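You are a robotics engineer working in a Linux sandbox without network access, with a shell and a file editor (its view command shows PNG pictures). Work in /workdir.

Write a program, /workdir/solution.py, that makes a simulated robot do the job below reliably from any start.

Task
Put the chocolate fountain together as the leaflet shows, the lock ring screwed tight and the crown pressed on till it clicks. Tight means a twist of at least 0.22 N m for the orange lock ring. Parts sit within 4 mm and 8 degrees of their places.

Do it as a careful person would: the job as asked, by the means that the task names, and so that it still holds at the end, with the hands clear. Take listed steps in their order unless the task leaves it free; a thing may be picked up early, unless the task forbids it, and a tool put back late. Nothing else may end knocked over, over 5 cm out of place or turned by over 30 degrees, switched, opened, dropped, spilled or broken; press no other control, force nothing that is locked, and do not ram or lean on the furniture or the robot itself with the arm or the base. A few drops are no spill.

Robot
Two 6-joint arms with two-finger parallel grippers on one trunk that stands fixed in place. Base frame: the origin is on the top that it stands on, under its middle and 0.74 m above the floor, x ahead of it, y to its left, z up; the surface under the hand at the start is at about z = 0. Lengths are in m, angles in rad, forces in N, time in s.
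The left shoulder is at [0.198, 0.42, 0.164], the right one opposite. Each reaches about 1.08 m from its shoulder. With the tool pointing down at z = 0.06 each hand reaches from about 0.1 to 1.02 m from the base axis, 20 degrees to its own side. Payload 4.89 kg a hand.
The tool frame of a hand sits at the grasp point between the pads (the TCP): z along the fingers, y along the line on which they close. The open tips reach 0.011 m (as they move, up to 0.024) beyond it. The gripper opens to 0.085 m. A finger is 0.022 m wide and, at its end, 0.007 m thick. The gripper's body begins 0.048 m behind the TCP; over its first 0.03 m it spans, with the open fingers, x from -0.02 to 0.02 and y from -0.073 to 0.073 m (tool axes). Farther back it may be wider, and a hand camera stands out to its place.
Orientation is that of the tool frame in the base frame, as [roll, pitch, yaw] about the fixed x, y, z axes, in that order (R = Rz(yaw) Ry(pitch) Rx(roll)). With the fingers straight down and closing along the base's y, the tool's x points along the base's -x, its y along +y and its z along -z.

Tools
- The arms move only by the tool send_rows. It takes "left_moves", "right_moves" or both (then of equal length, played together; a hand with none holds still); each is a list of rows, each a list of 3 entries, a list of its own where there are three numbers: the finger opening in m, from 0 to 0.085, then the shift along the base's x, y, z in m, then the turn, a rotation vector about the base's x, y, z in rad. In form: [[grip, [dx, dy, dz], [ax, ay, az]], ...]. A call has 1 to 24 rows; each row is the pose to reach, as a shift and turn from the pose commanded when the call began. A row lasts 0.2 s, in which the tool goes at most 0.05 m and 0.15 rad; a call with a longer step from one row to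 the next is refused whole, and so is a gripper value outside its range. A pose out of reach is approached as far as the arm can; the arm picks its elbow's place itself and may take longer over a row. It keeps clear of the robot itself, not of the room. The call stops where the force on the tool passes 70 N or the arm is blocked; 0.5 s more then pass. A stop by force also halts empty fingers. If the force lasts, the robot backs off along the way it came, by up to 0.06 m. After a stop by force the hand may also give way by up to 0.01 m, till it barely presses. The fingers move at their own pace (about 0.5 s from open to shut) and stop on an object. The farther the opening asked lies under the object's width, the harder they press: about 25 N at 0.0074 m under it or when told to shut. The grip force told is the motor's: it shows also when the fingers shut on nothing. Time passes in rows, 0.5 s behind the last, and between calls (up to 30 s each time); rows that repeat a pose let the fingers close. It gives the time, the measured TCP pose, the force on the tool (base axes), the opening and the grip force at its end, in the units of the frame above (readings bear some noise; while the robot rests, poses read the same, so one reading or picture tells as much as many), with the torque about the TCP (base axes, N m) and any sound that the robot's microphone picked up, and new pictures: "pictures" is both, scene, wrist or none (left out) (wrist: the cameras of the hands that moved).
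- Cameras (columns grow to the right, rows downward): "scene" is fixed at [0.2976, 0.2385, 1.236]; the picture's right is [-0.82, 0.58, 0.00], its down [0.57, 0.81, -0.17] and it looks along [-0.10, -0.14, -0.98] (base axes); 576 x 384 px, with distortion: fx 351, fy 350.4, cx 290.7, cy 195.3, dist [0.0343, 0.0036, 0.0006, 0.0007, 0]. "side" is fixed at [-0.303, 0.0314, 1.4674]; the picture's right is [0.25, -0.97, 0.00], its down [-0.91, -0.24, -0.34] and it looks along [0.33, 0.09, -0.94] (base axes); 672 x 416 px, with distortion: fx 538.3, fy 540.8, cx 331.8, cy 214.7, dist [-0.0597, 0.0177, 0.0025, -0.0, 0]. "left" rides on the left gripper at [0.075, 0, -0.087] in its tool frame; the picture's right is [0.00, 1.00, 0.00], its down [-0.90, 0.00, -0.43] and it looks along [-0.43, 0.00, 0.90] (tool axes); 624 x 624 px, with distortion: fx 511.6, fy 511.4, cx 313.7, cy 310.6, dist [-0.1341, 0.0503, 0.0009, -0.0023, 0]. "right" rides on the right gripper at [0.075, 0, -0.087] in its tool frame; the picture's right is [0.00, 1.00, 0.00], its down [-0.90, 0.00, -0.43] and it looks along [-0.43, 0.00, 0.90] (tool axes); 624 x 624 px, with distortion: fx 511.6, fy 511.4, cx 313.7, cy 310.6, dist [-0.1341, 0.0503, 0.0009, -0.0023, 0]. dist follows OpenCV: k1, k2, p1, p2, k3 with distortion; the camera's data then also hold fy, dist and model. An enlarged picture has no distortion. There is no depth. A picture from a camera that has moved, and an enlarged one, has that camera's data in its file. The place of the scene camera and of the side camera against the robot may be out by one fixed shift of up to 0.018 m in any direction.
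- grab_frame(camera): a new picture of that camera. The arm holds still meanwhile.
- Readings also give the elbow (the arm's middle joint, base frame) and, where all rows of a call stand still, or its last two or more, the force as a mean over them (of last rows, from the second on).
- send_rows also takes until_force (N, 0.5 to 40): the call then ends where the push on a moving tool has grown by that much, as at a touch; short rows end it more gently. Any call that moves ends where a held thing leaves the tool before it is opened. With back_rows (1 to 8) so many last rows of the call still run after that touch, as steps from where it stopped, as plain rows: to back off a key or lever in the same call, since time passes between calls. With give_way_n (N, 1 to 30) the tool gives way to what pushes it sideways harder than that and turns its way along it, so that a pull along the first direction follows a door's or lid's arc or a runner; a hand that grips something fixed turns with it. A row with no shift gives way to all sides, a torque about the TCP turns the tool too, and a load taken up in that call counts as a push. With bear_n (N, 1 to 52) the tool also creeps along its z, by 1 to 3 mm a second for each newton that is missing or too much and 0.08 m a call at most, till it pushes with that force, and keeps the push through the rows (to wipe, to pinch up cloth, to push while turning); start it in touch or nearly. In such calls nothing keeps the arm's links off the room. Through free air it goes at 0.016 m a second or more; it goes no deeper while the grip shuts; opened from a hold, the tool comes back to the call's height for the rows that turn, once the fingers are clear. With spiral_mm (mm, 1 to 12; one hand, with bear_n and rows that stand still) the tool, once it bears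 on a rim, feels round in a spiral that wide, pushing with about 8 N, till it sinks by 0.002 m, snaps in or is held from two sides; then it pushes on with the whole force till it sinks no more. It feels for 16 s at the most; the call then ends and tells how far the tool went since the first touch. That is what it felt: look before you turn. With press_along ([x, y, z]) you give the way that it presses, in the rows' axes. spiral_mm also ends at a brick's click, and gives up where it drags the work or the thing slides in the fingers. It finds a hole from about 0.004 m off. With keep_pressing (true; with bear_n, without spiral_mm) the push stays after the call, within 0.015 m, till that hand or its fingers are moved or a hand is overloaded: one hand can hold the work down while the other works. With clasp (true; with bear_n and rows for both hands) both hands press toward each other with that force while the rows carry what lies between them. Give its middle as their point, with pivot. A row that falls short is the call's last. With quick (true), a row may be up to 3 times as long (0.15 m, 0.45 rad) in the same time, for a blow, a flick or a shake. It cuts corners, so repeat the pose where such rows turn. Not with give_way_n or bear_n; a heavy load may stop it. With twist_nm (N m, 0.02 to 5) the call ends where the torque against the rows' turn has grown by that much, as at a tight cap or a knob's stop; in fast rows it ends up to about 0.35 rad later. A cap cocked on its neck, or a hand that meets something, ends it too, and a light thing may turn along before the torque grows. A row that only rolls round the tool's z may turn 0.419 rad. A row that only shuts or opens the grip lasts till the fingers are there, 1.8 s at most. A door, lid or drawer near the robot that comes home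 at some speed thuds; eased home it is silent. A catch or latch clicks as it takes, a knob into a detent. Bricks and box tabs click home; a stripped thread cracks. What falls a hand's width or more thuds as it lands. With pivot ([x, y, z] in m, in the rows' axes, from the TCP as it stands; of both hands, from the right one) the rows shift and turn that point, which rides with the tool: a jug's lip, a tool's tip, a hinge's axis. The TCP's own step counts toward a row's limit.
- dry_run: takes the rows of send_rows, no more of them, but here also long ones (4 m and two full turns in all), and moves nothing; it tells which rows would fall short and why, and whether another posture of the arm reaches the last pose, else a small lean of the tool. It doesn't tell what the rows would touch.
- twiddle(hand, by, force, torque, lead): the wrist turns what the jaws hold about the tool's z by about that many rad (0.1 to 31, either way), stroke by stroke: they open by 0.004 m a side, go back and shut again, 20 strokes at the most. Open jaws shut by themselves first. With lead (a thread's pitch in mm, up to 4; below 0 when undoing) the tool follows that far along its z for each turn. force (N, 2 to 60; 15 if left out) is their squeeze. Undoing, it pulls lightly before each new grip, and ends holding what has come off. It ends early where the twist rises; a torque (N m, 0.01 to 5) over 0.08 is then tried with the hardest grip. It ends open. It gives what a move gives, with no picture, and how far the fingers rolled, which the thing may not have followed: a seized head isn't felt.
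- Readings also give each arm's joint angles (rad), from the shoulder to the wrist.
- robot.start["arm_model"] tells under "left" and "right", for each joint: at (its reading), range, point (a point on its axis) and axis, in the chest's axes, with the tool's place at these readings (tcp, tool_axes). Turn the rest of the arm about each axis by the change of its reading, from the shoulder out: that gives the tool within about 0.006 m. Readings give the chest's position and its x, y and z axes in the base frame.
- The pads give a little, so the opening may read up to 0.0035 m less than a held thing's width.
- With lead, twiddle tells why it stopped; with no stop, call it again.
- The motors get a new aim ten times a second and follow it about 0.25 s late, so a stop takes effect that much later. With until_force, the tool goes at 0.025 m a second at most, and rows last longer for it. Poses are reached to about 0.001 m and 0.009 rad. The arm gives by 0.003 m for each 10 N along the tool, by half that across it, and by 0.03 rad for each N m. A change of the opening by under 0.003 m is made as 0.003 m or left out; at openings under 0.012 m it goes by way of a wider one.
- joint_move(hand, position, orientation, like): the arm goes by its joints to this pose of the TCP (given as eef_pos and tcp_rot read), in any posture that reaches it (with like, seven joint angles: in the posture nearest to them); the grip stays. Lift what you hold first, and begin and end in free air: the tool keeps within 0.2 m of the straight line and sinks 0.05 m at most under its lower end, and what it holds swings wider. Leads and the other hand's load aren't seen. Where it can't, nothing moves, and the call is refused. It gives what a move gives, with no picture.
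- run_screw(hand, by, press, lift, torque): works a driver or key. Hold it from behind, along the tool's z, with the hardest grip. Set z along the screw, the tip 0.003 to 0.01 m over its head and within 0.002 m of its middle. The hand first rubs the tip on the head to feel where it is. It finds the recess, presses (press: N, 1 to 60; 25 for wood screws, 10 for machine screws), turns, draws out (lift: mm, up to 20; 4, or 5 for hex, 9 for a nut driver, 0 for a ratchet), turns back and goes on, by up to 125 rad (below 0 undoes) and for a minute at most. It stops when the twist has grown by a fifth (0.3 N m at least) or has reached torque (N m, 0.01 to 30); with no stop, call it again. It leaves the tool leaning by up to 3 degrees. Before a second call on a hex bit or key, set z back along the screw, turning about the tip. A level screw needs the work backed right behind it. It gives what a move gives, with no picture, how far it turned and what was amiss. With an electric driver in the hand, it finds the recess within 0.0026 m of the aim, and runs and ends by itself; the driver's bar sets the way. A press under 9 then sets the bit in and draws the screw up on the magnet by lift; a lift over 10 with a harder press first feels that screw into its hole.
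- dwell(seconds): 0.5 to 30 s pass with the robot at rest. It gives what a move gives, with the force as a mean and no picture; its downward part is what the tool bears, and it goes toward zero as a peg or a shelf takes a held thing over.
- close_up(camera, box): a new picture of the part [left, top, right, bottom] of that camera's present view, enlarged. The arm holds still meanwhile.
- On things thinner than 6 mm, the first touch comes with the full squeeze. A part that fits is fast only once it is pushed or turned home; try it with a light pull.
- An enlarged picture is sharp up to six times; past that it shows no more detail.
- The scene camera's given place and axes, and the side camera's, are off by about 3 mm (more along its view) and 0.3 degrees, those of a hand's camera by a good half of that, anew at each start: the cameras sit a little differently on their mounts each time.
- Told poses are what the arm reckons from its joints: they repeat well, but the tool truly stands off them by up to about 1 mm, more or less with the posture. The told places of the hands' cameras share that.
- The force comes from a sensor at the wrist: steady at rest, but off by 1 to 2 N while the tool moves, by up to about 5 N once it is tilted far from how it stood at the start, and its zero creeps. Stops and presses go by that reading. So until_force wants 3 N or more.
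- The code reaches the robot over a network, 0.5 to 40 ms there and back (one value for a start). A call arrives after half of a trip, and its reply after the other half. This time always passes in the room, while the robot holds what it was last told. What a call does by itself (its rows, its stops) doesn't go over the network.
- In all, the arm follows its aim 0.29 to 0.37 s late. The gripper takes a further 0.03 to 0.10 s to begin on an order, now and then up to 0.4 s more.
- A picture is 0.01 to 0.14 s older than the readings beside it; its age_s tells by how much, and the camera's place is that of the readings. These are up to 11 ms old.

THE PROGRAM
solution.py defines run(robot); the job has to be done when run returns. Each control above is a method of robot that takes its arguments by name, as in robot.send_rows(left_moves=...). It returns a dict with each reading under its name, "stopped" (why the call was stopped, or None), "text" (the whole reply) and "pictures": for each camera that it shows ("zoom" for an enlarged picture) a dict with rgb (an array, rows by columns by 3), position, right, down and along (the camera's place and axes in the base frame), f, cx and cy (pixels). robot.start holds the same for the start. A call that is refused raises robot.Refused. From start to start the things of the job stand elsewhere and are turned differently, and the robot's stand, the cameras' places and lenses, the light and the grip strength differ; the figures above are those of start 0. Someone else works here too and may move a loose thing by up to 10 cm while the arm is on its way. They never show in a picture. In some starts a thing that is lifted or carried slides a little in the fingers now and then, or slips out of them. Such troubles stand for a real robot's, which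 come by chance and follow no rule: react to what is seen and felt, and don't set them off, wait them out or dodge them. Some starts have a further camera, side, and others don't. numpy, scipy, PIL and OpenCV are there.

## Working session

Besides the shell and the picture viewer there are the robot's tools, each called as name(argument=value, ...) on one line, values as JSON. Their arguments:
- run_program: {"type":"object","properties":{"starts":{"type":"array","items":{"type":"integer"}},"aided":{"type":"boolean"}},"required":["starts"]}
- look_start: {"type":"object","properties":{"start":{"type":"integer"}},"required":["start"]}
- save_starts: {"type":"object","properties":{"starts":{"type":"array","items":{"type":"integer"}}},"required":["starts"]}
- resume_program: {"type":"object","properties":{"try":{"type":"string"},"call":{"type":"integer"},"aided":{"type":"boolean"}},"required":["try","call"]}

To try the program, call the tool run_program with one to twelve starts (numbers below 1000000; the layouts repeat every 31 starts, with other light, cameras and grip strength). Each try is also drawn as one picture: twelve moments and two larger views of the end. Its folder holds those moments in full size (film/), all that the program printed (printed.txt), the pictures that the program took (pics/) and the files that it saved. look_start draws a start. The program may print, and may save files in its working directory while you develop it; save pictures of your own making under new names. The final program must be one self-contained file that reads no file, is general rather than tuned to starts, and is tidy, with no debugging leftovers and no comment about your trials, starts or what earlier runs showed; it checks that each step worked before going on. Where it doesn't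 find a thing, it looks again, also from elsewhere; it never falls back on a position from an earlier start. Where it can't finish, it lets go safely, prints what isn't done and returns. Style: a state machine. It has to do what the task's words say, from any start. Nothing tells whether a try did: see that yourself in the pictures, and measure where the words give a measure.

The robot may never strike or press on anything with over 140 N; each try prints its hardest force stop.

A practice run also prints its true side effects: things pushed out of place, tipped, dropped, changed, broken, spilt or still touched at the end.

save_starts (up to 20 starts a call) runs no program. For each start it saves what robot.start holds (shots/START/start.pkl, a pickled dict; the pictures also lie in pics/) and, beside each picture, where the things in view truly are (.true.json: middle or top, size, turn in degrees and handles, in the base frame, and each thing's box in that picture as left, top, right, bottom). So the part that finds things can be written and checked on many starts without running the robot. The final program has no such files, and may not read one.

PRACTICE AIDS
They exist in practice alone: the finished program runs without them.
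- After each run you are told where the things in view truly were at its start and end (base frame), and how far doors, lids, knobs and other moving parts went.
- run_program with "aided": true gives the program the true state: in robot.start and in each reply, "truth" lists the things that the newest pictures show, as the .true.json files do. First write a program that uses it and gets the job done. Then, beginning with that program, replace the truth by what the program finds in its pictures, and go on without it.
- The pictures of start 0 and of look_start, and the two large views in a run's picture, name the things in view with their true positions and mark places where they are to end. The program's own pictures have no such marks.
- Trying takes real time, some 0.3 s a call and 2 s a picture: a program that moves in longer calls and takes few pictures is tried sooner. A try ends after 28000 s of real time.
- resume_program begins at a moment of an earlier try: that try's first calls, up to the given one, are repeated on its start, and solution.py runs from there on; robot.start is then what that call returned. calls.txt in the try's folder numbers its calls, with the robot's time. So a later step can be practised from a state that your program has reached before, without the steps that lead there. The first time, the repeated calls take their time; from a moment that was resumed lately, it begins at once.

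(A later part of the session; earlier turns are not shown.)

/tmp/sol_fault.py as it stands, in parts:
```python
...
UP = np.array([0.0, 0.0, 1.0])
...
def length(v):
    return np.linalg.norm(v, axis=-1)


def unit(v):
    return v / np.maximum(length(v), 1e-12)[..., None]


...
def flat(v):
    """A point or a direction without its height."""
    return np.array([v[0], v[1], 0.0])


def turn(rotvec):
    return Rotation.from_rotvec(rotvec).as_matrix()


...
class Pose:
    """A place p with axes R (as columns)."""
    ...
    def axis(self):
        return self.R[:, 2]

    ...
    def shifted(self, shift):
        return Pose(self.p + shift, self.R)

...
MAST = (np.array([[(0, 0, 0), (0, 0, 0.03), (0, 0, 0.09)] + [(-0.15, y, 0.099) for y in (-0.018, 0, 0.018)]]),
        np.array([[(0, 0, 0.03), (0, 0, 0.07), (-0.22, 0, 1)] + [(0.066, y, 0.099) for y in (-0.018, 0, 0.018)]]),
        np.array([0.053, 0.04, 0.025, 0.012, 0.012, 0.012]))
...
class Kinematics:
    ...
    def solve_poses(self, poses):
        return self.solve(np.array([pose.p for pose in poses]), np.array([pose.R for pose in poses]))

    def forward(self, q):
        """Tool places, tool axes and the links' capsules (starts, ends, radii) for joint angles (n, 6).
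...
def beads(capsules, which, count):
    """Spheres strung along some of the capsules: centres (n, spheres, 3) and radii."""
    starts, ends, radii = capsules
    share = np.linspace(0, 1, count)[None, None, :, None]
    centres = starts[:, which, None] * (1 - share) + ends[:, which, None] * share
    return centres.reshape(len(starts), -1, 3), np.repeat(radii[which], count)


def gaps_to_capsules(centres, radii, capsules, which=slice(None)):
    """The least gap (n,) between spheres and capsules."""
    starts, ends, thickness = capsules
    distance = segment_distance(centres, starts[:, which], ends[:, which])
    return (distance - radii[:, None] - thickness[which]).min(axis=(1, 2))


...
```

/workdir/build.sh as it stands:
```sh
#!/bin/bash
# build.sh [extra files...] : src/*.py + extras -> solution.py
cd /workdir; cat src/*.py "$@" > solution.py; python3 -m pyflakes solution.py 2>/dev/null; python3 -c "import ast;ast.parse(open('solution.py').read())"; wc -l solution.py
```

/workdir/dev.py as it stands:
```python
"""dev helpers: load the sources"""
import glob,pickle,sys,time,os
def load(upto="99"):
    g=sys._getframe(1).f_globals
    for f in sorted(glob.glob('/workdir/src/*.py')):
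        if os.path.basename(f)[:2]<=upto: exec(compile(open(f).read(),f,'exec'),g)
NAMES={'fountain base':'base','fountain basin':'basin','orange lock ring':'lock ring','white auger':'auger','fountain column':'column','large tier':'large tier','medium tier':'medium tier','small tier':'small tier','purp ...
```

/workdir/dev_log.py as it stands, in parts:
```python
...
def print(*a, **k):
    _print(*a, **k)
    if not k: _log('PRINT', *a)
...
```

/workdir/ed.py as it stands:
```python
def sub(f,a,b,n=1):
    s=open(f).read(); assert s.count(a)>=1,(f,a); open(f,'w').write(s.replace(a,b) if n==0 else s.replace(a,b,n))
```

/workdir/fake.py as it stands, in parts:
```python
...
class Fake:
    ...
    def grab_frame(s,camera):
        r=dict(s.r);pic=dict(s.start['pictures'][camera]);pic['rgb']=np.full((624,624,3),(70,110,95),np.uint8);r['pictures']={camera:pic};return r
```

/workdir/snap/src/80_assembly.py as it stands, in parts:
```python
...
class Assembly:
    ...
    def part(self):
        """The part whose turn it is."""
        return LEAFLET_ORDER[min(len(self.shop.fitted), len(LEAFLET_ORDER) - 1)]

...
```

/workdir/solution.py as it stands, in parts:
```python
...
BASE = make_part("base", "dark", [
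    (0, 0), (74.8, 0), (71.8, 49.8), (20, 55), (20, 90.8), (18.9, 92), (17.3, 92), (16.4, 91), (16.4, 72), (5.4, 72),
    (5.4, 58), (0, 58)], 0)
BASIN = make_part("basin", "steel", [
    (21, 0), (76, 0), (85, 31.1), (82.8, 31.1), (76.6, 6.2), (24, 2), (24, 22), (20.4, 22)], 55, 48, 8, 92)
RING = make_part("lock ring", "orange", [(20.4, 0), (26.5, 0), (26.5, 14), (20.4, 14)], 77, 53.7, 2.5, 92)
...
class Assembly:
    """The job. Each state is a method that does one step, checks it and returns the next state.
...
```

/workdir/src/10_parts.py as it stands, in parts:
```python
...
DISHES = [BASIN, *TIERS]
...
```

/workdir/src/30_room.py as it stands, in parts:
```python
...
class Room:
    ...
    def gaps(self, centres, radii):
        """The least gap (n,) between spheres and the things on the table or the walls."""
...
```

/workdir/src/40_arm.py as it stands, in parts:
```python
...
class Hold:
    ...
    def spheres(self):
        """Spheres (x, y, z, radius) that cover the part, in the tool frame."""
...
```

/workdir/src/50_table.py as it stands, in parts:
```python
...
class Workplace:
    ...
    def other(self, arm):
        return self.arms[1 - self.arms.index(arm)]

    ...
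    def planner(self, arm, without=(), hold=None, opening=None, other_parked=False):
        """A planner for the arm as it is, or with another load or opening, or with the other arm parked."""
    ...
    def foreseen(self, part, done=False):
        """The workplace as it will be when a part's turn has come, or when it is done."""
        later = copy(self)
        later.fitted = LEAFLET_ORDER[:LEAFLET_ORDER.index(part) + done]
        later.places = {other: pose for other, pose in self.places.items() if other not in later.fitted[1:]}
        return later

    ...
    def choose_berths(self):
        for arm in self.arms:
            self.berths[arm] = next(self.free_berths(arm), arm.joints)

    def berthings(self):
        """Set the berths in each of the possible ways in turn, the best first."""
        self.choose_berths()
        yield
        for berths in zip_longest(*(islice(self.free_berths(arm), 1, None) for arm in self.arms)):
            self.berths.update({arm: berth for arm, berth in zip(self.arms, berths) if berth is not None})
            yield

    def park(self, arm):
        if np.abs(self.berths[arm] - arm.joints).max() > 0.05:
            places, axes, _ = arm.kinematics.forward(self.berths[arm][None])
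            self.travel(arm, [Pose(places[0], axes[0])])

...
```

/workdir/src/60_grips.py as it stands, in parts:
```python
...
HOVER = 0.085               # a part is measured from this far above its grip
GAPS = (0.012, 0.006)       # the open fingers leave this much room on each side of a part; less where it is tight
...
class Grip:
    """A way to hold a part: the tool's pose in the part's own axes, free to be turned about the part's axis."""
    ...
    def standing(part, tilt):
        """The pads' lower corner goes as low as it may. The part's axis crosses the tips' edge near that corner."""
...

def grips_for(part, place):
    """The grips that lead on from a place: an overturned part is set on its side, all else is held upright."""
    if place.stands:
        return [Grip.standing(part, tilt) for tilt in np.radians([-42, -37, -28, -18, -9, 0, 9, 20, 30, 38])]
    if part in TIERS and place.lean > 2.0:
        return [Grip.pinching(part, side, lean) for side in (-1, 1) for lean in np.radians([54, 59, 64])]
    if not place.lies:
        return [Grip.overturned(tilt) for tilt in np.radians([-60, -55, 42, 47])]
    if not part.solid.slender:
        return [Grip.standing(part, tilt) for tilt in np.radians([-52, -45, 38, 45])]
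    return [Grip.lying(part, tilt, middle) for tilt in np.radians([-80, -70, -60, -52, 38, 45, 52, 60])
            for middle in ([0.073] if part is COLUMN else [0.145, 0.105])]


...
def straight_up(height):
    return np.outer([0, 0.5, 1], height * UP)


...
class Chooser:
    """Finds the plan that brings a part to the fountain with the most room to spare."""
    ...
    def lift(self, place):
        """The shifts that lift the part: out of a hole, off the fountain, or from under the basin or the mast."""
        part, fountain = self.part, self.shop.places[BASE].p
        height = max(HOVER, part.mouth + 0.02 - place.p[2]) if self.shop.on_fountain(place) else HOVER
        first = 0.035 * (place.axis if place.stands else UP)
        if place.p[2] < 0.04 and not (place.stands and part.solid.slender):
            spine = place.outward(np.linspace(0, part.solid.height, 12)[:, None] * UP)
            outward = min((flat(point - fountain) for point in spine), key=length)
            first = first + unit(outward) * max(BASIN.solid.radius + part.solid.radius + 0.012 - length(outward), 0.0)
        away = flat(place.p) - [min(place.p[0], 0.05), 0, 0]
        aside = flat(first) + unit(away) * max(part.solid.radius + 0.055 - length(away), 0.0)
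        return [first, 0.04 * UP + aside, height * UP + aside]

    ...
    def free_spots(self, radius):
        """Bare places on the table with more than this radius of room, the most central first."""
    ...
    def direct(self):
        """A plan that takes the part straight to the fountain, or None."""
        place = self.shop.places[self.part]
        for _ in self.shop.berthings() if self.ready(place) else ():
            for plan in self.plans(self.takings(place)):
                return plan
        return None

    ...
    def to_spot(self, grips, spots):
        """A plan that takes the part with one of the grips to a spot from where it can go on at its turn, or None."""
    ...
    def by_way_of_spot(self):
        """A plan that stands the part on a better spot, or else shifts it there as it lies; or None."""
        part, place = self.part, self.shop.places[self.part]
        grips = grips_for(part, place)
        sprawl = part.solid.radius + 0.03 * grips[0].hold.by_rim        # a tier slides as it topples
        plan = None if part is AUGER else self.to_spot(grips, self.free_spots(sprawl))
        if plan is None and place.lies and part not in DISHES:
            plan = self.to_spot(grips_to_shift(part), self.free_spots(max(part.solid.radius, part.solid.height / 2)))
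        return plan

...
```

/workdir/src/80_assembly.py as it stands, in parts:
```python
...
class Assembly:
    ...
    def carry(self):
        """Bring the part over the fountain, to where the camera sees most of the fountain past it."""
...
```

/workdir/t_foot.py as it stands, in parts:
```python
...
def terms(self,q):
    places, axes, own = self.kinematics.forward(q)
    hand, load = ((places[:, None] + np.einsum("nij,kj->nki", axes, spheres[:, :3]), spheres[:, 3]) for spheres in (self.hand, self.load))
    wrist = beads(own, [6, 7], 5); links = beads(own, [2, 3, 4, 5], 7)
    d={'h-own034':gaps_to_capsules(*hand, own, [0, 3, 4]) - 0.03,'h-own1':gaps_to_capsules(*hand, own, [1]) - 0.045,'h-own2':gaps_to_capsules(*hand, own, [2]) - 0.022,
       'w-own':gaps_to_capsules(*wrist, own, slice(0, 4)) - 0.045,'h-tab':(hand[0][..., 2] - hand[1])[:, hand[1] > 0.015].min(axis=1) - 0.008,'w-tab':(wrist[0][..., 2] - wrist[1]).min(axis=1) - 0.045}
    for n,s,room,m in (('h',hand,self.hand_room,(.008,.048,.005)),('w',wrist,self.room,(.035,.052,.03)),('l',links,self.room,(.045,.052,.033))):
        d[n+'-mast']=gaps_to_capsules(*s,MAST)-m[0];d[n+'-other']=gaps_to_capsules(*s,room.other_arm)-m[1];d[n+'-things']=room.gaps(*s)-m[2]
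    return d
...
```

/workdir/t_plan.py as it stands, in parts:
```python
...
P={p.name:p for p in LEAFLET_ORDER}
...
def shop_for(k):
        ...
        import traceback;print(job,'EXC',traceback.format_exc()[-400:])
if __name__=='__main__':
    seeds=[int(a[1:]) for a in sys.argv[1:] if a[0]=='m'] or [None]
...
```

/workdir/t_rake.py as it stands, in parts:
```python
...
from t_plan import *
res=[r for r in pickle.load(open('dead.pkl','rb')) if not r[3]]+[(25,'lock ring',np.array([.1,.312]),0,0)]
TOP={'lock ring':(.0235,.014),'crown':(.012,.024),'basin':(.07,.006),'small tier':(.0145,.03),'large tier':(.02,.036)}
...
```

```bash
cd /workdir && cat runs/040_start19/printed.txt | tail -8 | cut -c1-150; cat > t_foot2.py <<'EOF'
from t_plan import *
res=[r for r in pickle.load(open('dead.pkl','rb')) if not r[3]]+[(25,'lock ring',np.array([.1,.312]),0,0)]
def terms(self,q):
    places, axes, own = self.kinematics.forward(q)
    hand, load = ((places[:, None] + np.einsum("nij,kj->nki", axes, spheres[:, :3]), spheres[:, 3]) for spheres in (self.hand, self.load))
    wrist = beads(own, [6, 7], 5); links = beads(own, [2, 3, 4, 5], 7)
    d={'h-own0':gaps_to_capsules(*hand, own, [0]) - 0.03,'h-own34':gaps_to_capsules(*hand, own, [3, 4]) - 0.03,'h-own1':gaps_to_capsules(*hand, own, [1]) - 0.045,'h-own2':gaps_to_capsules(*hand, own, [2]) - 0.022,
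       'w-own':gaps_to_capsules(*wrist, own, slice(0, 4)) - 0.045,'h-tab':(hand[0][..., 2] - hand[1])[:, hand[1] > 0.015].min(axis=1) - 0.008,'w-tab':(wrist[0][..., 2] - wrist[1]).min(axis=1) - 0.045}
    for n,s,room,m in (('h',hand,self.hand_room,(.008,.048,.005)),('w',wrist,self.room,(.035,.052,.03)),('l',links,self.room,(.045,.052,.033))):
        d[n+'-mast']=gaps_to_capsules(*s,MAST)-m[0];d[n+'-other']=gaps_to_capsules(*s,room.other_arm)-m[1];d[n+'-things']=room.gaps(*s)-m[2]
    if len(self.load):
        d['ld-own']=gaps_to_capsules(*load, own, slice(0, 5)) - 0.02;d['ld-mast']=gaps_to_capsules(*load,MAST);d['ld-other']=gaps_to_capsules(*load,self.room.other_arm)-.02;d['ld-things']=self.hand_room.gaps(*load)-.004
        d['ld-up']=np.minimum(*[gaps_to_capsules(*load, arm, [3]) - 0.03 for arm in (own, self.room.other_arm)])
    return d
def job(r):
    k,name,xy=r[:3];part=P[name]
    w0=shop_for(k)
    for a in w0.arms+w0.arms[:1]: w0.choose_berths();w0.park(a)
    w=w0.foreseen(part);w.places=dict(w.places);place=w.places[part]=Pose(np.array([*xy,0]));c=Chooser(w,part)
    best={}
    for _ in w.berthings():
      for arm in w.arms:
        for tilt in (-60,-54,-48,-42,-28,-9,9,30,38,45):
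            g=replace(Grip.standing(part,np.radians(tilt)),gap=GAPS[1])
            poses=[Pose(place.p,turn(y*UP)).carry(g.tool) for y in np.arange(48)*np.pi/24]
            e=w.planner(arm,[part],None,g.opening,other_parked=True);l=w.planner(arm,[part],g.hold,g.width,other_parked=True)
            D={};ok=np.ones(48,bool)
            Q=[(pl,t,arm.kinematics.solve_poses([p.shifted(s) for p in poses])) for pl,t,ss in ((e,'',straight_up(HOVER)),(l,'L',c.lift(place)[1:])) for s in ss]
            for _,_,q in Q: ok&=~np.isnan(q[:,0])
            if not ok.any(): continue
            for i,(pl,t,q) in enumerate(Q):
                for n,v in terms(pl,q[ok]).items(): D[f'{n}@{i}']=v
            M=np.min(list(D.values()),axis=0);i=M.argmax()
            if M[i]>best.get(arm.name,(-9,))[0]: best[arm.name]=(M[i],tilt,round(np.degrees(w.berths[w.other(arm)][0])),[f'{n}{v*1000:+.0f}' for v,n in sorted((v[i],n) for n,v in D.items())[:3]])
    print(k,name,xy,*[f'| {a[0]} {b[0]*1000:.0f} t{b[1]} b{b[2]} {" ".join(b[3])}' for a,b in best.items() if b[0]>-.035],flush=True)
if __name__=='__main__': Pool(2).map(job,res,1)
EOF
time timeout 500 python t_foot2.py | sort -k2,2
```

```text
crown: can't find the crown
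crown: can't find the crown
crown: no arm can bring it to the fountain from where it was seen
crown: can't find the crown
crown: can't find the crown
crown: no arm can bring it to the fountain from where it was seen
crown: can't find the crown
Not done: crown
2 basin [0.04  0.295]
2 basin [0.049 0.275] | l -30 t-42 b-50 ld-own@3-30 ld-own@4-29 ld-up@4-26 | r -30 t30 b-50 ld-other@3-30 h-other@0-25 ld-other@4-23
2 basin [0.069 0.257] | l -13 t-60 b-50 ld-own@3-13 ld-own@4-5 w-mast@0-1 | r -13 t9 b-90 ld-other@3-13 ld-other@4-5 h-other@2+5
3 basin [0.056 0.253] | l -9 t-60 b-50 ld-own@3-9 ld-own@4-5 ld-up@4+0 | r -9 t-28 b-90 ld-other@3-9 h-other@0-3 ld-other@4-1
5 basin [0.034 0.259] | l -13 t38 b-50 ld-own@3-13 ld-own@4-5 w-mast@1+15 | r -13 t-9 b-90 ld-other@3-13 h-other@0-11 h-other@1-11
5 basin [0.07  0.264] | l -20 t-48 b-50 ld-own@3-20 ld-own@4-12 h-own34@3-6 | r -20 t-54 b-90 ld-other@3-20 ld-other@4-12 h-other@0-4
1 crown [0.108 0.33 ] | l -15 t-42 b-50 w-things@0-15 h-own1@4-14 h-own1@3-14
18 crown [0.111 0.323] | l -5 t-60 b-50 h-own1@3-5 h-own1@4-5 ld-own@3-4 | r -30 t30 b-90 h-other@0-30 w-things@0-25 h-other@3-25
19 crown [0.103 0.321] | l -6 t-60 b-50 ld-own@3-6 h-own1@4-5 h-own1@3-5 | r -21 t-54 b-90 h-other@0-21 h-other@3-17 h-other@1-13
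19 crown [0.107 0.324] | l -7 t-60 b-50 ld-own@3-7 h-own1@4-7 h-own1@3-7 | r -22 t-60 b-90 h-other@0-22 w-tab@0-22 h-other@3-17
16 large tier [ 0.108 -0.277] | l -8 t-54 b35 ld-other@3-8 ld-other@4-6 h-other@0-6 | r -8 t-42 b-50 ld-own@3-8 ld-own@4+0 ld-up@4+25
0 lock ring [0.011 0.517] | l -11 t-54 b-50 ld-own@3-11 h-own1@4-5 h-own1@3-5
0 lock ring [0.086 0.505] | l -29 t-60 b-50 ld-own@3-29 h-own1@4-22 h-own1@3-22
10 lock ring [0.284 0.553] | l 2 t-60 b-50 l-things@0+2 l-things@1+2 l-things@2+2 | r 9 t-54 b-5 w-things@0+9 h-tab@0+14 w-things@3+18
11 lock ring [0.014 0.371]
17 lock ring [0.053 0.524] | l -15 t-60 b-50 ld-own@3-15 h-own1@4-8 h-own1@3-8
17 lock ring [0.067 0.498]
17 lock ring [0.117 0.514] | l -9 t45 b-50 ld-own@3-9 h-own1@4-5 h-own1@3-4
23 lock ring [0.068 0.536] | l -3 t-42 b-50 ld-own@3-3 h-own1@4-0 h-own1@3-0
23 lock ring [0.11  0.504] | l -21 t-42 b-50 ld-own@3-21 h-own1@0-18 h-own1@3-17
23 lock ring [0.113 0.521] | l -5 t-60 b-50 ld-own@3-5 h-own1@4+2 h-own1@3+2
25 lock ring [0.1   0.312] | l -4 t45 b-50 ld-own@3-4 h-own1@4+0 h-own1@3+0 | r -14 t-48 b-90 h-other@0-14 h-other@3-11 l-things@0-10
26 lock ring [0.053 0.314] | l -13 t-60 b-50 ld-own@3-13 w-mast@0-9 h-own1@4-6 | r -25 t38 b-90 h-other@0-25 h-other@3-22 w-mast@0-20
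26 lock ring [0.084 0.344]
26 lock ring [0.154 0.296] | l -5 t-60 b-50 h-own2@4-5 h-own2@2-4 ld-own@4-3 | r 4 t9 b50 h-other@0+4 h-other@1+4 h-other@3+4
27 lock ring [0.072 0.47 ]
29 lock ring [0.093 0.527] | l -7 t-42 b-50 ld-own@3-7 h-own1@0-4 h-own1@4-4
29 lock ring [0.098 0.523] | l -9 t-42 b-50 ld-own@3-9 h-own1@0-6 h-own1@4-6
29 lock ring [0.101 0.505] | l -24 t-42 b-50 ld-own@3-24 h-own1@0-21 h-own1@4-21
29 lock ring [0.102 0.513] | l -17 t-60 b-50 ld-own@3-17 h-own1@4-9 h-own1@3-9
6 lock ring [0.093 0.334] | l -26 t-42 b-50 ld-own@3-26 h-own1@0-23 h-own1@3-23 | r -34 t-54 b-90 h-other@0-34 h-other@3-30 ld-other@3-26
8 lock ring [0.082 0.499]
8 lock ring [0.098 0.506] | l -24 t-48 b-50 ld-own@3-24 h-own1@4-19 h-own1@3-19
8 lock ring [0.112 0.508] | l -17 t-42 b-50 ld-own@3-17 h-own1@0-13 h-own1@3-13
18 small tier [ 0.074 -0.316] | l -29 t45 b50 h-other@2-29 h-other@0-29 ld-other@3-27 | r -27 t45 b-50 ld-own@3-27 ld-own@4-20 h-own1@1-19
19 small tier [ 0.042 -0.319] | l -32 t38 b-50 h-other@2-32 h-other@0-32 h-other@4-30 | r -29 t-60 b-50 ld-own@3-29 ld-own@4-22 h-own1@1-19
19 small tier [ 0.077 -0.311] | l -23 t-60 b50 h-other@0-23 ld-other@3-23 h-other@2-19 | r -22 t45 b-50 ld-own@3-22 ld-own@4-14 h-own1@1-14
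24 small tier [ 0.035 -0.301] | l -17 t30 b-50 h-other@0-17 h-other@2-13 w-mast@0-12 | r -12 t-60 b-50 ld-own@3-12 ld-own@4-3 h-own1@2-1
25 small tier [ 0.043 -0.304] | l -23 t30 b-50 h-other@0-23 h-other@2-20 h-other@4-19 | r -16 t-60 b-50 ld-own@3-16 ld-own@4-7 h-own1@4-3
25 small tier [ 0.073 -0.328]
27 small tier [ 0.115 -0.311] | l -11 t-42 b50 ld-other@3-11 h-other@0-11 ld-other@4-3 | r -11 t38 b-50 ld-own@3-11 h-own1@1-11 h-own1@2-11
29 small tier [ 0.113 -0.301] | l -4 t-54 b50 ld-other@3-4 h-other@0+0 w-mast@0+3 | r -4 t-54 b-50 ld-own@3-4 ld-own@4+6 h-own1@4+15
4 small tier [ 0.036 -0.292] | l -15 t30 b-50 h-other@0-15 w-mast@2-8 w-mast@4-8 | r -4 t45 b-50 ld-own@3-4 ld-own@4+5 h-own1@4+7
7 small tier [ 0.102 -0.322] | l -34 t30 b50 h-other@0-34 h-other@2-30 h-other@4-27 | r -25 t-54 b-50 ld-own@3-25 h-own1@1-24 h-own1@2-24
7 small tier [ 0.118 -0.305] | l -16 t-60 b35 h-other@0-16 w-things@0-14 l-things@0-10 | r -5 t-54 b-50 ld-own@3-5 ld-own@4-1 h-own1@1+5
real	1m54.362s
user	3m41.519s
sys	0m2.555s
```

```bash
cd /workdir && python - <<'EOF'
from ed import sub
f='src/60_grips.py'
sub(f,'''        """The shifts that lift the part: out of a hole, off the fountain, or from under the basin or the mast."""
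''','''        """The shifts that lift the part out of a hole or off the fountain, and clear of the basin and the robot."""
''')
sub(f,'''        away = flat(place.p) - [min(place.p[0], 0.05), 0, 0]
        aside = flat(first) + unit(away) * max(part.solid.radius + 0.055 - length(away), 0.0)
''','''        aside, mast = flat(first), [min(place.p[0], 0.05), 0, 0]
        for post, room in [(mast, 0.055)] + [(arm.kinematics.foot, 0.107) for arm in self.shop.arms]:
            away = flat(place.p) - post
            aside = aside + unit(away) * max(part.solid.radius + room - length(away), 0.0)
''')
sub(f,'''def grips_for(part, place):
''','''def low_grips(part):
    """The grips on a squat part with which the hand lies as low as it may."""
    return [Grip.standing(part, tilt) for tilt in np.radians([-55, -50, -45, 38, 45])]


def grips_for(part, place):
''')
sub(f,'''        return [Grip.standing(part, tilt) for tilt in np.radians([-52, -45, 38, 45])]
''','''        return low_grips(part)
''')
sub(f,'[-55, -50, -45, 38, 45]','[-52, -45, 38, 45]')
sub(f,'''        if plan is None and place.lies and part not in DISHES:
''','''        if plan is None and place.stands and not part.solid.slender:
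            plan = self.to_spot(low_grips(part), self.free_spots(sprawl))
        if plan is None and place.lies and part not in DISHES:
''')
EOF
cat > t_foot3.py <<'EOF'
from t_plan import *
res=[r for r in pickle.load(open('dead.pkl','rb')) if not r[3]]+[(25,'lock ring',np.array([.1,.312]),0,0)]
def gap(r): return length(np.abs(r[2])-[.06,.42])-.075-P[r[1]].solid.radius
def job(r):
    k,name,xy=r[:3];part=P[name];t0=time.time()
    w0=shop_for(k)
    for a in w0.arms+w0.arms[:1]: w0.choose_berths();w0.park(a)
    w=w0.foreseen(part);w.places=dict(w.places);w.places[part]=Pose(np.array([*xy,0]));c=Chooser(w,part)
    plan=c.direct() or c.by_way_of_spot()
    print(k,name,xy,f'gap {gap(r)*1000:.0f}',plan and (plan.arm.name,round(np.degrees(np.arctan2(plan.grip.tool.axis[0],-plan.grip.tool.axis[2]))),plan.spot),f'{time.time()-t0:.0f}s',flush=True)
if __name__=='__main__': Pool(2).map(job,[r for r in res[::-1] if gap(r)>.004],1)
EOF
time timeout 500 python t_foot3.py | sort -k2,2
```

```text
3 basin [0.056 0.253] gap 7 ('left', -28, None) 1s
1 crown [0.108 0.33 ] gap 7 None 16s
18 crown [0.111 0.323] gap 14 ('left', -52, array([5.0000000e-01, 8.8817842e-16, 0.0000000e+00])) 16s
19 crown [0.103 0.321] gap 13 None 17s
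19 crown [0.107 0.324] gap 11 None 18s
16 large tier [ 0.108 -0.277] gap 10 ('right', -37, None) 1s
0 lock ring [0.011 0.517] gap 7 ('left', -45, array([0.45, 0.15, 0.  ])) 11s
10 lock ring [0.284 0.553] gap 159 ('right', -52, array([0.4 , 0.15, 0.  ])) 11s
17 lock ring [0.117 0.514] gap 8 ('left', -45, array([5.0000000e-01, 8.8817842e-16, 0.0000000e+00])) 11s
23 lock ring [0.068 0.536] gap 15 ('left', -42, None) 1s
23 lock ring [0.113 0.521] gap 13 ('left', -45, array([0.45, 0.1 , 0.  ])) 11s
25 lock ring [0.1   0.312] gap 14 ('left', 38, None) 2s
26 lock ring [0.053 0.314] gap 5 ('left', -52, array([0.35, 0.05, 0.  ])) 16s
26 lock ring [0.154 0.296] gap 54 ('right', 9, None) 9s
29 lock ring [0.093 0.527] gap 10 None 19s
29 lock ring [0.098 0.523] gap 8 None 19s
24 small tier [ 0.035 -0.301] gap 6 ('right', -42, None) 1s
27 small tier [ 0.115 -0.311] gap 6 ('right', -42, None) 1s
29 small tier [ 0.113 -0.301] gap 14 ('right', -42, None) 1s
4 small tier [ 0.036 -0.292] gap 14 ('right', -42, None) 1s
7 small tier [ 0.118 -0.305] gap 13 ('right', -42, None) 1s
real	1m33.529s
user	3m3.737s
sys	0m0.319s
```

```bash
cd /workdir && ./build.sh && python -m pyflakes solution.py; awk 'length>120' solution.py | wc -l; diff solution.py snap/cand_071.py
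```

```text
2429 solution.py
0
1611,1615d1610
< def low_grips(part):
<     """The grips on a squat part with which the hand lies as low as it may."""
<     return [Grip.standing(part, tilt) for tilt in np.radians([-52, -45, 38, 45])]
< 
< 
1625c1620
<         return low_grips(part)
---
>         return [Grip.standing(part, tilt) for tilt in np.radians([-52, -45, 38, 45])]
1680c1675
<         """The shifts that lift the part out of a hole or off the fountain, and clear of the basin and the robot."""
---
>         """The shifts that lift the part: out of a hole, off the fountain, or from under the basin or the mast."""
1688,1691c1683,1684
<         aside, mast = flat(first), [min(place.p[0], 0.05), 0, 0]
<         for post, room in [(mast, 0.055)] + [(arm.kinematics.foot, 0.107) for arm in self.shop.arms]:
<             away = flat(place.p) - post
<             aside = aside + unit(away) * max(part.solid.radius + room - length(away), 0.0)
---
>         away = flat(place.p) - [min(place.p[0], 0.05), 0, 0]
>         aside = flat(first) + unit(away) * max(part.solid.radius + 0.055 - length(away), 0.0)
1814,1815d1806
<         if plan is None and place.stands and not part.solid.slender:
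<             plan = self.to_spot(low_grips(part), self.free_spots(sprawl))
python3.13: No module named pyflakes
```

run_program(starts=[24825])

```text
start 24825: the program ran to its end; ended at 561 s after 199 calls; force stops 0; side effects: none; picture: runs/073_start24825/film.png
truly, at the start (base frame, m): fountain base middle [0.31, 0.128, 0.046], turned 80.0 degrees; fountain basin middle [0.288, 0.344, 0.016], turned -166.0 degrees; white auger middle [0.507, -0.035, 0.082], turned -63.0 degrees; fountain column middle [0.474, -0.114, 0.071], turned 3.0 degrees; large tier middle [0.234, -0.104, 0.018], turned 5.0 degrees; medium tier middle [0.372, -0.325, 0.017], turned 67.0 degrees; small tier middle [0.105, -0.256, 0.015], turned -155.0 degrees; orange lock ring middle [0.133, 0.231, 0.007], turned 7.0 degrees; purple crown middle [0.514, 0.442, 0.012], turned 59.0 degrees; leaflet middle [0.708, 0.058, 0.133], turned -90.0 degrees; drying block middle [0.49, -0.003, 0.015], turned -63.0 degrees; milk pan middle [0.68, -0.41, 0.049], turned -90.0 degrees
truly, at the end (base frame, m): fountain base middle [0.31, 0.128, 0.046], turned 80.0 degrees; fountain basin middle [0.309, 0.128, 0.071], turned 149.0 degrees; white auger middle [0.31, 0.128, 0.134], turned -66.0 degrees; fountain column middle [0.31, 0.128, 0.143], turned 18.0 degrees; large tier middle [0.31, 0.128, 0.121], turned 20.0 degrees; medium tier middle [0.31, 0.128, 0.155], turned 97.0 degrees; small tier middle [0.31, 0.128, 0.184], turned 176.0 degrees; orange lock ring middle [0.31, 0.128, 0.084], turned -2.0 degrees; purple crown middle [0.31, 0.128, 0.216], turned 15.0 degrees
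basin: fitted, -0.3 mm from its seat, leaning by 0.1 degrees
lock ring: screwed tight with 0.47 N m, -0.3 mm from its seat, leaning by 1.0 degrees
auger: fitted, +0.0 mm from its seat, leaning by 0.2 degrees
column: fitted, +0.5 mm from its seat, leaning by 0.1 degrees
large tier: fitted, +0.8 mm from its seat, leaning by 0.3 degrees
medium tier: fitted, +0.7 mm from its seat, leaning by 0.5 degrees
small tier: fitted, +0.6 mm from its seat, leaning by 0.5 degrees
crown: clicked home, +0.2 mm from its seat, leaning by 0.2 degrees
The fountain is put together.
```

```bash
cd /workdir && cat dev_r64.py; cat build.sh; wc -l runs/072_start24825/calls.txt; sed -n '40,75p' runs/072_start24825/calls.txt | cut -c1-110; tail -3 runs/072_start24825/calls.txt | cut -c1-110; ls shots | tr '\n' ' '; cat src/55_search.py | head -90
```

```text
def _survey(self):
    shop = self.shop
    shop.fitted += [BASIN, RING]
    shop.places.update({BASE: Pose(np.array([0.314, -0.041, 0.0])), CROWN: Pose(np.array([0.465, -0.069, 0.0])),
        COLUMN: Pose(np.array([0.11, -0.187, 0.0])), LARGE_TIER: Pose(np.array([0.303, -0.285, 0.0])),
        MEDIUM_TIER: Pose(np.array([0.409, -0.497, 0.0])), SMALL_TIER: Pose(np.array([0.224, -0.477, 0.0]))})
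    shop.fallen.add(AUGER)
    self.part = AUGER
    Assembly.survey = _plain_survey
    return self.survey
_plain_survey = Assembly.survey
Assembly.survey = _survey
_run3 = run
def run(robot):
    pics = {}
    for name in ('left', 'right'):
        pics.update(robot.grab_frame(camera=name)['pictures'])
    robot.start['pictures'] = pics
    robot.start.setdefault('arm_model', {'left': {'at': [0.61889, 0.51417, 0.0, 1.09991, 1.61286, 1.57132, 0.61645], 'range': [[-2.96706, 2.96706], [-1.65806, 1.95477], [0.0, 0.0], [0.03491, 2.86234], [-1.15192, 4.76475], [-2.96706, 2.96706], [-3.05433, 3.05433]], 'point': [[0.06, 0.42, 0.0], [-0.0201, 0.3076, 0.0], [-0.0201, 0.3076, 0.0], [0.2262, 0.293, 0.3701], [0.5452, 0.0658, 0.3531], [0.4715, -0.0376, 0.3531], [0.5529, -0.0955, 0.253]], 'axis': [[0.0, 0.0, -1.0], [0.5801, 0.8145, 0.0], [0.0, 0.0, 0.0], [0.5801, 0.8145, 0.0], [-0.5801, -0.8145, 0.0], [0.8145, -0.5801, -0.0013], [0.0007, -0.0011, 1.0]], 'slides': [False, False, False, False, False, False, False], 'tcp': [0.5528, -0.0953, 0.111], 'tool_axes': [[-1.0, 0.0024, 0.0007], [0.0024, 1.0, 0.0011], [-0.0007, 0.0011, -1.0]]}, 'right': {'at': [-0.66357, -0.49742, 0.0, 2.14675, 1.64951, 1.57045, -0.66357], 'range': [[-2.96706, 2.96706], [-1.65806, 1.95477], [0.0, 0.0], [0.03491, 2.86234], [-1.15192, 4.76475], [-2.96706, 2.96706], [-3.05433, 3.05433]], 'point': [[0.06, -0.42, 0.0], [0.145, -0.3113, 0.0], [0.145, -0.3113, 0.0], [-0.0954, -0.2896, 0.3736], [0.2124, -0.5303, 0.3428], [0.2907, -0.4302, 0.3428], [0.3695, -0.4918, 0.2428]], 'axis': [[0.0, 0.0, 1.0], [0.6159, 0.7878, 0.0], [0.0, 0.0, 0.0], [0.6159, 0.7878, 0.0], [-0.6159, -0.7878, 0.0], [-0.7878, 0.6159, -0.0001], [0.0002, 0.0002, -1.0]], 'slides': [False, False, False, False, False, False, False], 'tcp': [0.3695, -0.4918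, 0.1007], 'tool_axes': [[-1.0, -0.0001, -0.0002], [-0.0001, 1.0, 0.0002], [0.0002, 0.0002, -1.0]]}})
    _run3(robot)
#!/bin/bash
# build.sh [extra files...] : src/*.py + extras -> solution.py
cd /workdir; cat src/*.py "$@" > solution.py; python3 -m pyflakes solution.py 2>/dev/null; python3 -c "import ast;ast.parse(open('solution.py').read())"; wc -l solution.py
95 runs/072_start24825/calls.txt
40 154.4 s send_rows
41 157.4 s send_rows
42 160.5 s send_rows
43 162.7 s send_rows
44 164.0 s send_rows
45 165.9 s send_rows
46 168.7 s send_rows
47 169.5 s send_rows
48 175.4 s send_rows
49 176.3 s send_rows
50 178.2 s send_rows
51 180.8 s send_rows
52 181.7 s send_rows
53 183.1 s send_rows
54 185.2 s send_rows
55 190.4 s send_rows
56 191.3 s send_rows
57 207.4 s send_rows
58 208.9 s send_rows
59 209.8 s send_rows
60 225.8 s send_rows
61 230.4 s send_rows
62 236.1 s send_rows
63 237.0 s send_rows
64 249.7 s send_rows
65 251.1 s send_rows
66 252.0 s send_rows
67 264.7 s send_rows
68 266.2 s send_rows
69 267.1 s send_rows
70 280.1 s send_rows
71 285.1 s send_rows
72 290.8 s send_rows
73 291.7 s send_rows
74 303.9 s send_rows
75 305.4 s send_rows
93 397.6 s send_rows
94 410.9 s send_rows
95 415.9 s send_rows
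0 1 10 100 1001 11 12 123456 13 14 15 16 17 18 19 2 20 21 22 23 24 24803 25 26 27 28 29 3 30 31 4 48 49 5 5002 6 7 70003 8 9 

# ------------------------------------------------------------------------------------------- finding the parts

@dataclass(eq=False)
class Offer:
    """A place where a part seems to be."""
    part: Part
    pose: Pose
    promise: float
    sure: bool


class Search:
    """Looks over the table with both hands' cameras for the parts whose places are not known."""

    LIKELY, SURE = 0.7, 1.12
    VIEWS = 10

    def __init__(self, shop):
        self.shop = shop
        self.offers = []
        self.checked = []       # (part, place) for what has been looked at from close by

    @property
    def missing(self):
        shop = self.shop
        return [part for part in LEAFLET_ORDER if part not in shop.places and part not in shop.fitted[1:]]

    def run(self, interest, least):
        """Take at least so many views of the interesting cells, and go on till nothing is missing."""
        shop, table = self.shop, self.shop.table
        table.searched[:] = False
        views = []
        while len(views) < self.VIEWS:
            views.append(shop.overlook(interest * np.where(table.searched, 0.02, 1.0), views))
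            shop.update_bounds()
            self.collect(views[-1])
            if len(views) >= least:
                shop.leaflet = shop.leaflet or table.find_leaflet(views)
                if shop.leaflet or len(views) >= 2 * least:
                    self.settle()
                    if not self.missing:
                        return
        shop.fallen.update(self.missing)
        raise Setback("can't find the " + ", ".join(part.name for part in self.missing))

    def collect(self, view):
        """A match promises less if it was half out of view, or if the part is not expected to lie."""
        table = self.shop.table
        cells = table.points[(length(table.points - view.camera.p) < SIGHT) & (table.work_area > 0)]
        for part in self.missing:
            fallen = part in self.shop.fallen
            matches = [match for floor in part.floors for match in view.scan(part, Pose(floor * UP), cells)[:3]]
            if part.solid.slender:
                matches += view.scan_lying(part, cells)[:2]
            if fallen:
                tumbled = [match for rest in part.tumbles for match in view.scan(part, rest, cells)]
                matches += sorted(tumbled, key=merit_of, reverse=True)[:4]
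            for rough in matches:
                match = view.locate_resting(part, rough.pose)
                promise = match.merit - 0.5 * max(0.8 - match.shown, 0) - 0.25 * (match.pose.lies and not fallen)
                sure = promise > self.SURE and not (fallen or part.solid.slender)
                if promise > self.LIKELY:
                    self.offers.append(Offer(part, match.pose, promise, sure))

    def has_room(self, part, pose):
        """Can the part be there? The leaflet shows pictures of the parts, and another part may have the place.

        A fallen part may lean on another or have knocked it away, so it yields only to those that look like it.
        """
        shop, middle = self.shop, part.solid.middle(pose)
        if shop.leaflet is not None:
            x, y, _ = shop.leaflet.inward(middle)
            if x > -0.015 and abs(y) < LEAFLET_WIDTH / 2 + 0.015:
                return False
        rivals, apart = LEAFLET_ORDER, 0.5 * part.solid.radius
        if part in shop.fallen and not (part.solid.slender and pose.stands):
            rivals, apart = [BASE] + DISHES * (part in DISHES), 0.0
        return all(length(flat(middle - other.solid.middle(place))) > other.solid.radius + apart
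                   for other, place in shop.places.items() if other in rivals)

    def settle(self):
        """Take the best offers first. One that is not sure is checked from close by, and then competes anew."""
        places = self.shop.places
        while self.offers:
            offer = max(self.offers, key=lambda offer: offer.promise)
            self.offers.remove(offer)
            part, middle = offer.part, offer.part.solid.middle(offer.pose)
            if part in places or not self.has_room(part, offer.pose):
```

save_starts(starts=[24825])

```text
shots/24825: start.pkl, pics/000_scene.true.json, pics/000_right.true.json, pics/000_left.true.json, pics/000_side.true.json
```

```bash
cd /workdir && cp solution.py snap/cand_073.py && cp -r src snap/src17 && python - <<'EOF'
import pickle
d=pickle.load(open('shots/24825/start.pkl','rb'))
open('dev_r72.py','w').write('''

def _survey(self):
    shop = self.shop
    shop.fitted += [BASIN]
    shop.places.update({BASE: Pose(np.array([0.31, 0.128, 0.0]))})
    self.part = RING
    Assembly.survey = _plain_survey
    return self.survey
_plain_survey = Assembly.survey
Assembly.survey = _survey
_plain_next = next_plan
def next_plan(shop):
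    plan = _plain_next(shop)
    print("PLAN", plan.grip.part.name, shop.places[plan.grip.part].p.round(3), plan.arm.name,
          round(np.degrees(np.arctan2(plan.grip.tool.axis[0], -plan.grip.tool.axis[2]))), plan.spot)
    return plan
_plain_choose = Assembly.choose
def _choose(self):
    if RING in self.shop.fitted:
        return None
    return _plain_choose(self)
Assembly.choose = _choose
_run3 = run
def run(robot):
    pics = {}
    for name in ('left', 'right'):
        pics.update(robot.grab_frame(camera=name)['pictures'])
    robot.start['pictures'] = pics
    robot.start.setdefault('arm_model', %r)
    _run3(robot)
'''%(d['arm_model'],))
EOF
./build.sh dev_r72.py
```

```text
2460 solution.py
```

resume_program(try="072_start24825", call=56)

```text
start 24825: the program ran to its end; ended at 434 s after 69 calls; force stops 0; side effects: none; picture: runs/075_start24825/film.png
truly, at the start (base frame, m): fountain base middle [0.31, 0.128, 0.046], turned 80.0 degrees; fountain basin middle [0.288, 0.344, 0.016], turned -166.0 degrees; white auger middle [0.507, -0.035, 0.082], turned -63.0 degrees; fountain column middle [0.474, -0.114, 0.071], turned 3.0 degrees; large tier middle [0.234, -0.104, 0.018], turned 5.0 degrees; medium tier middle [0.372, -0.325, 0.017], turned 67.0 degrees; small tier middle [0.105, -0.256, 0.015], turned -155.0 degrees; orange lock ring middle [0.133, 0.231, 0.007], turned 7.0 degrees; purple crown middle [0.514, 0.442, 0.012], turned 59.0 degrees; leaflet middle [0.708, 0.058, 0.133], turned -90.0 degrees; drying block middle [0.49, -0.003, 0.015], turned -63.0 degrees; milk pan middle [0.68, -0.41, 0.049], turned -90.0 degrees
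truly, at the end (base frame, m): fountain base middle [0.31, 0.128, 0.046], turned 80.0 degrees; fountain basin middle [0.31, 0.128, 0.071], turned 153.0 degrees; white auger middle [0.507, -0.035, 0.082], turned -63.0 degrees; fountain column middle [0.474, -0.114, 0.071], turned 3.0 degrees; large tier middle [0.234, -0.104, 0.018], turned 5.0 degrees; medium tier middle [0.372, -0.325, 0.017], turned 67.0 degrees; small tier middle [0.105, -0.256, 0.015], turned -155.0 degrees; orange lock ring middle [0.31, 0.128, 0.084], turned -4.0 degrees; purple crown middle [0.514, 0.442, 0.012], turned 59.0 degrees; drying block middle [0.49, -0.003, 0.015], turned -63.0 degrees
PLAN lock ring [ 0.1   0.31 -0.  ] left -42 None
lock ring: it stuck 17 mm above its seat
lock ring: screwed tight with 0.36 N m, -1.0 mm from its seat, leaning by 0.9 degrees
```

```bash
cd /workdir && ./build.sh && cmp solution.py snap/cand_073.py && echo clean
```

```text
2429 solution.py
clean
```

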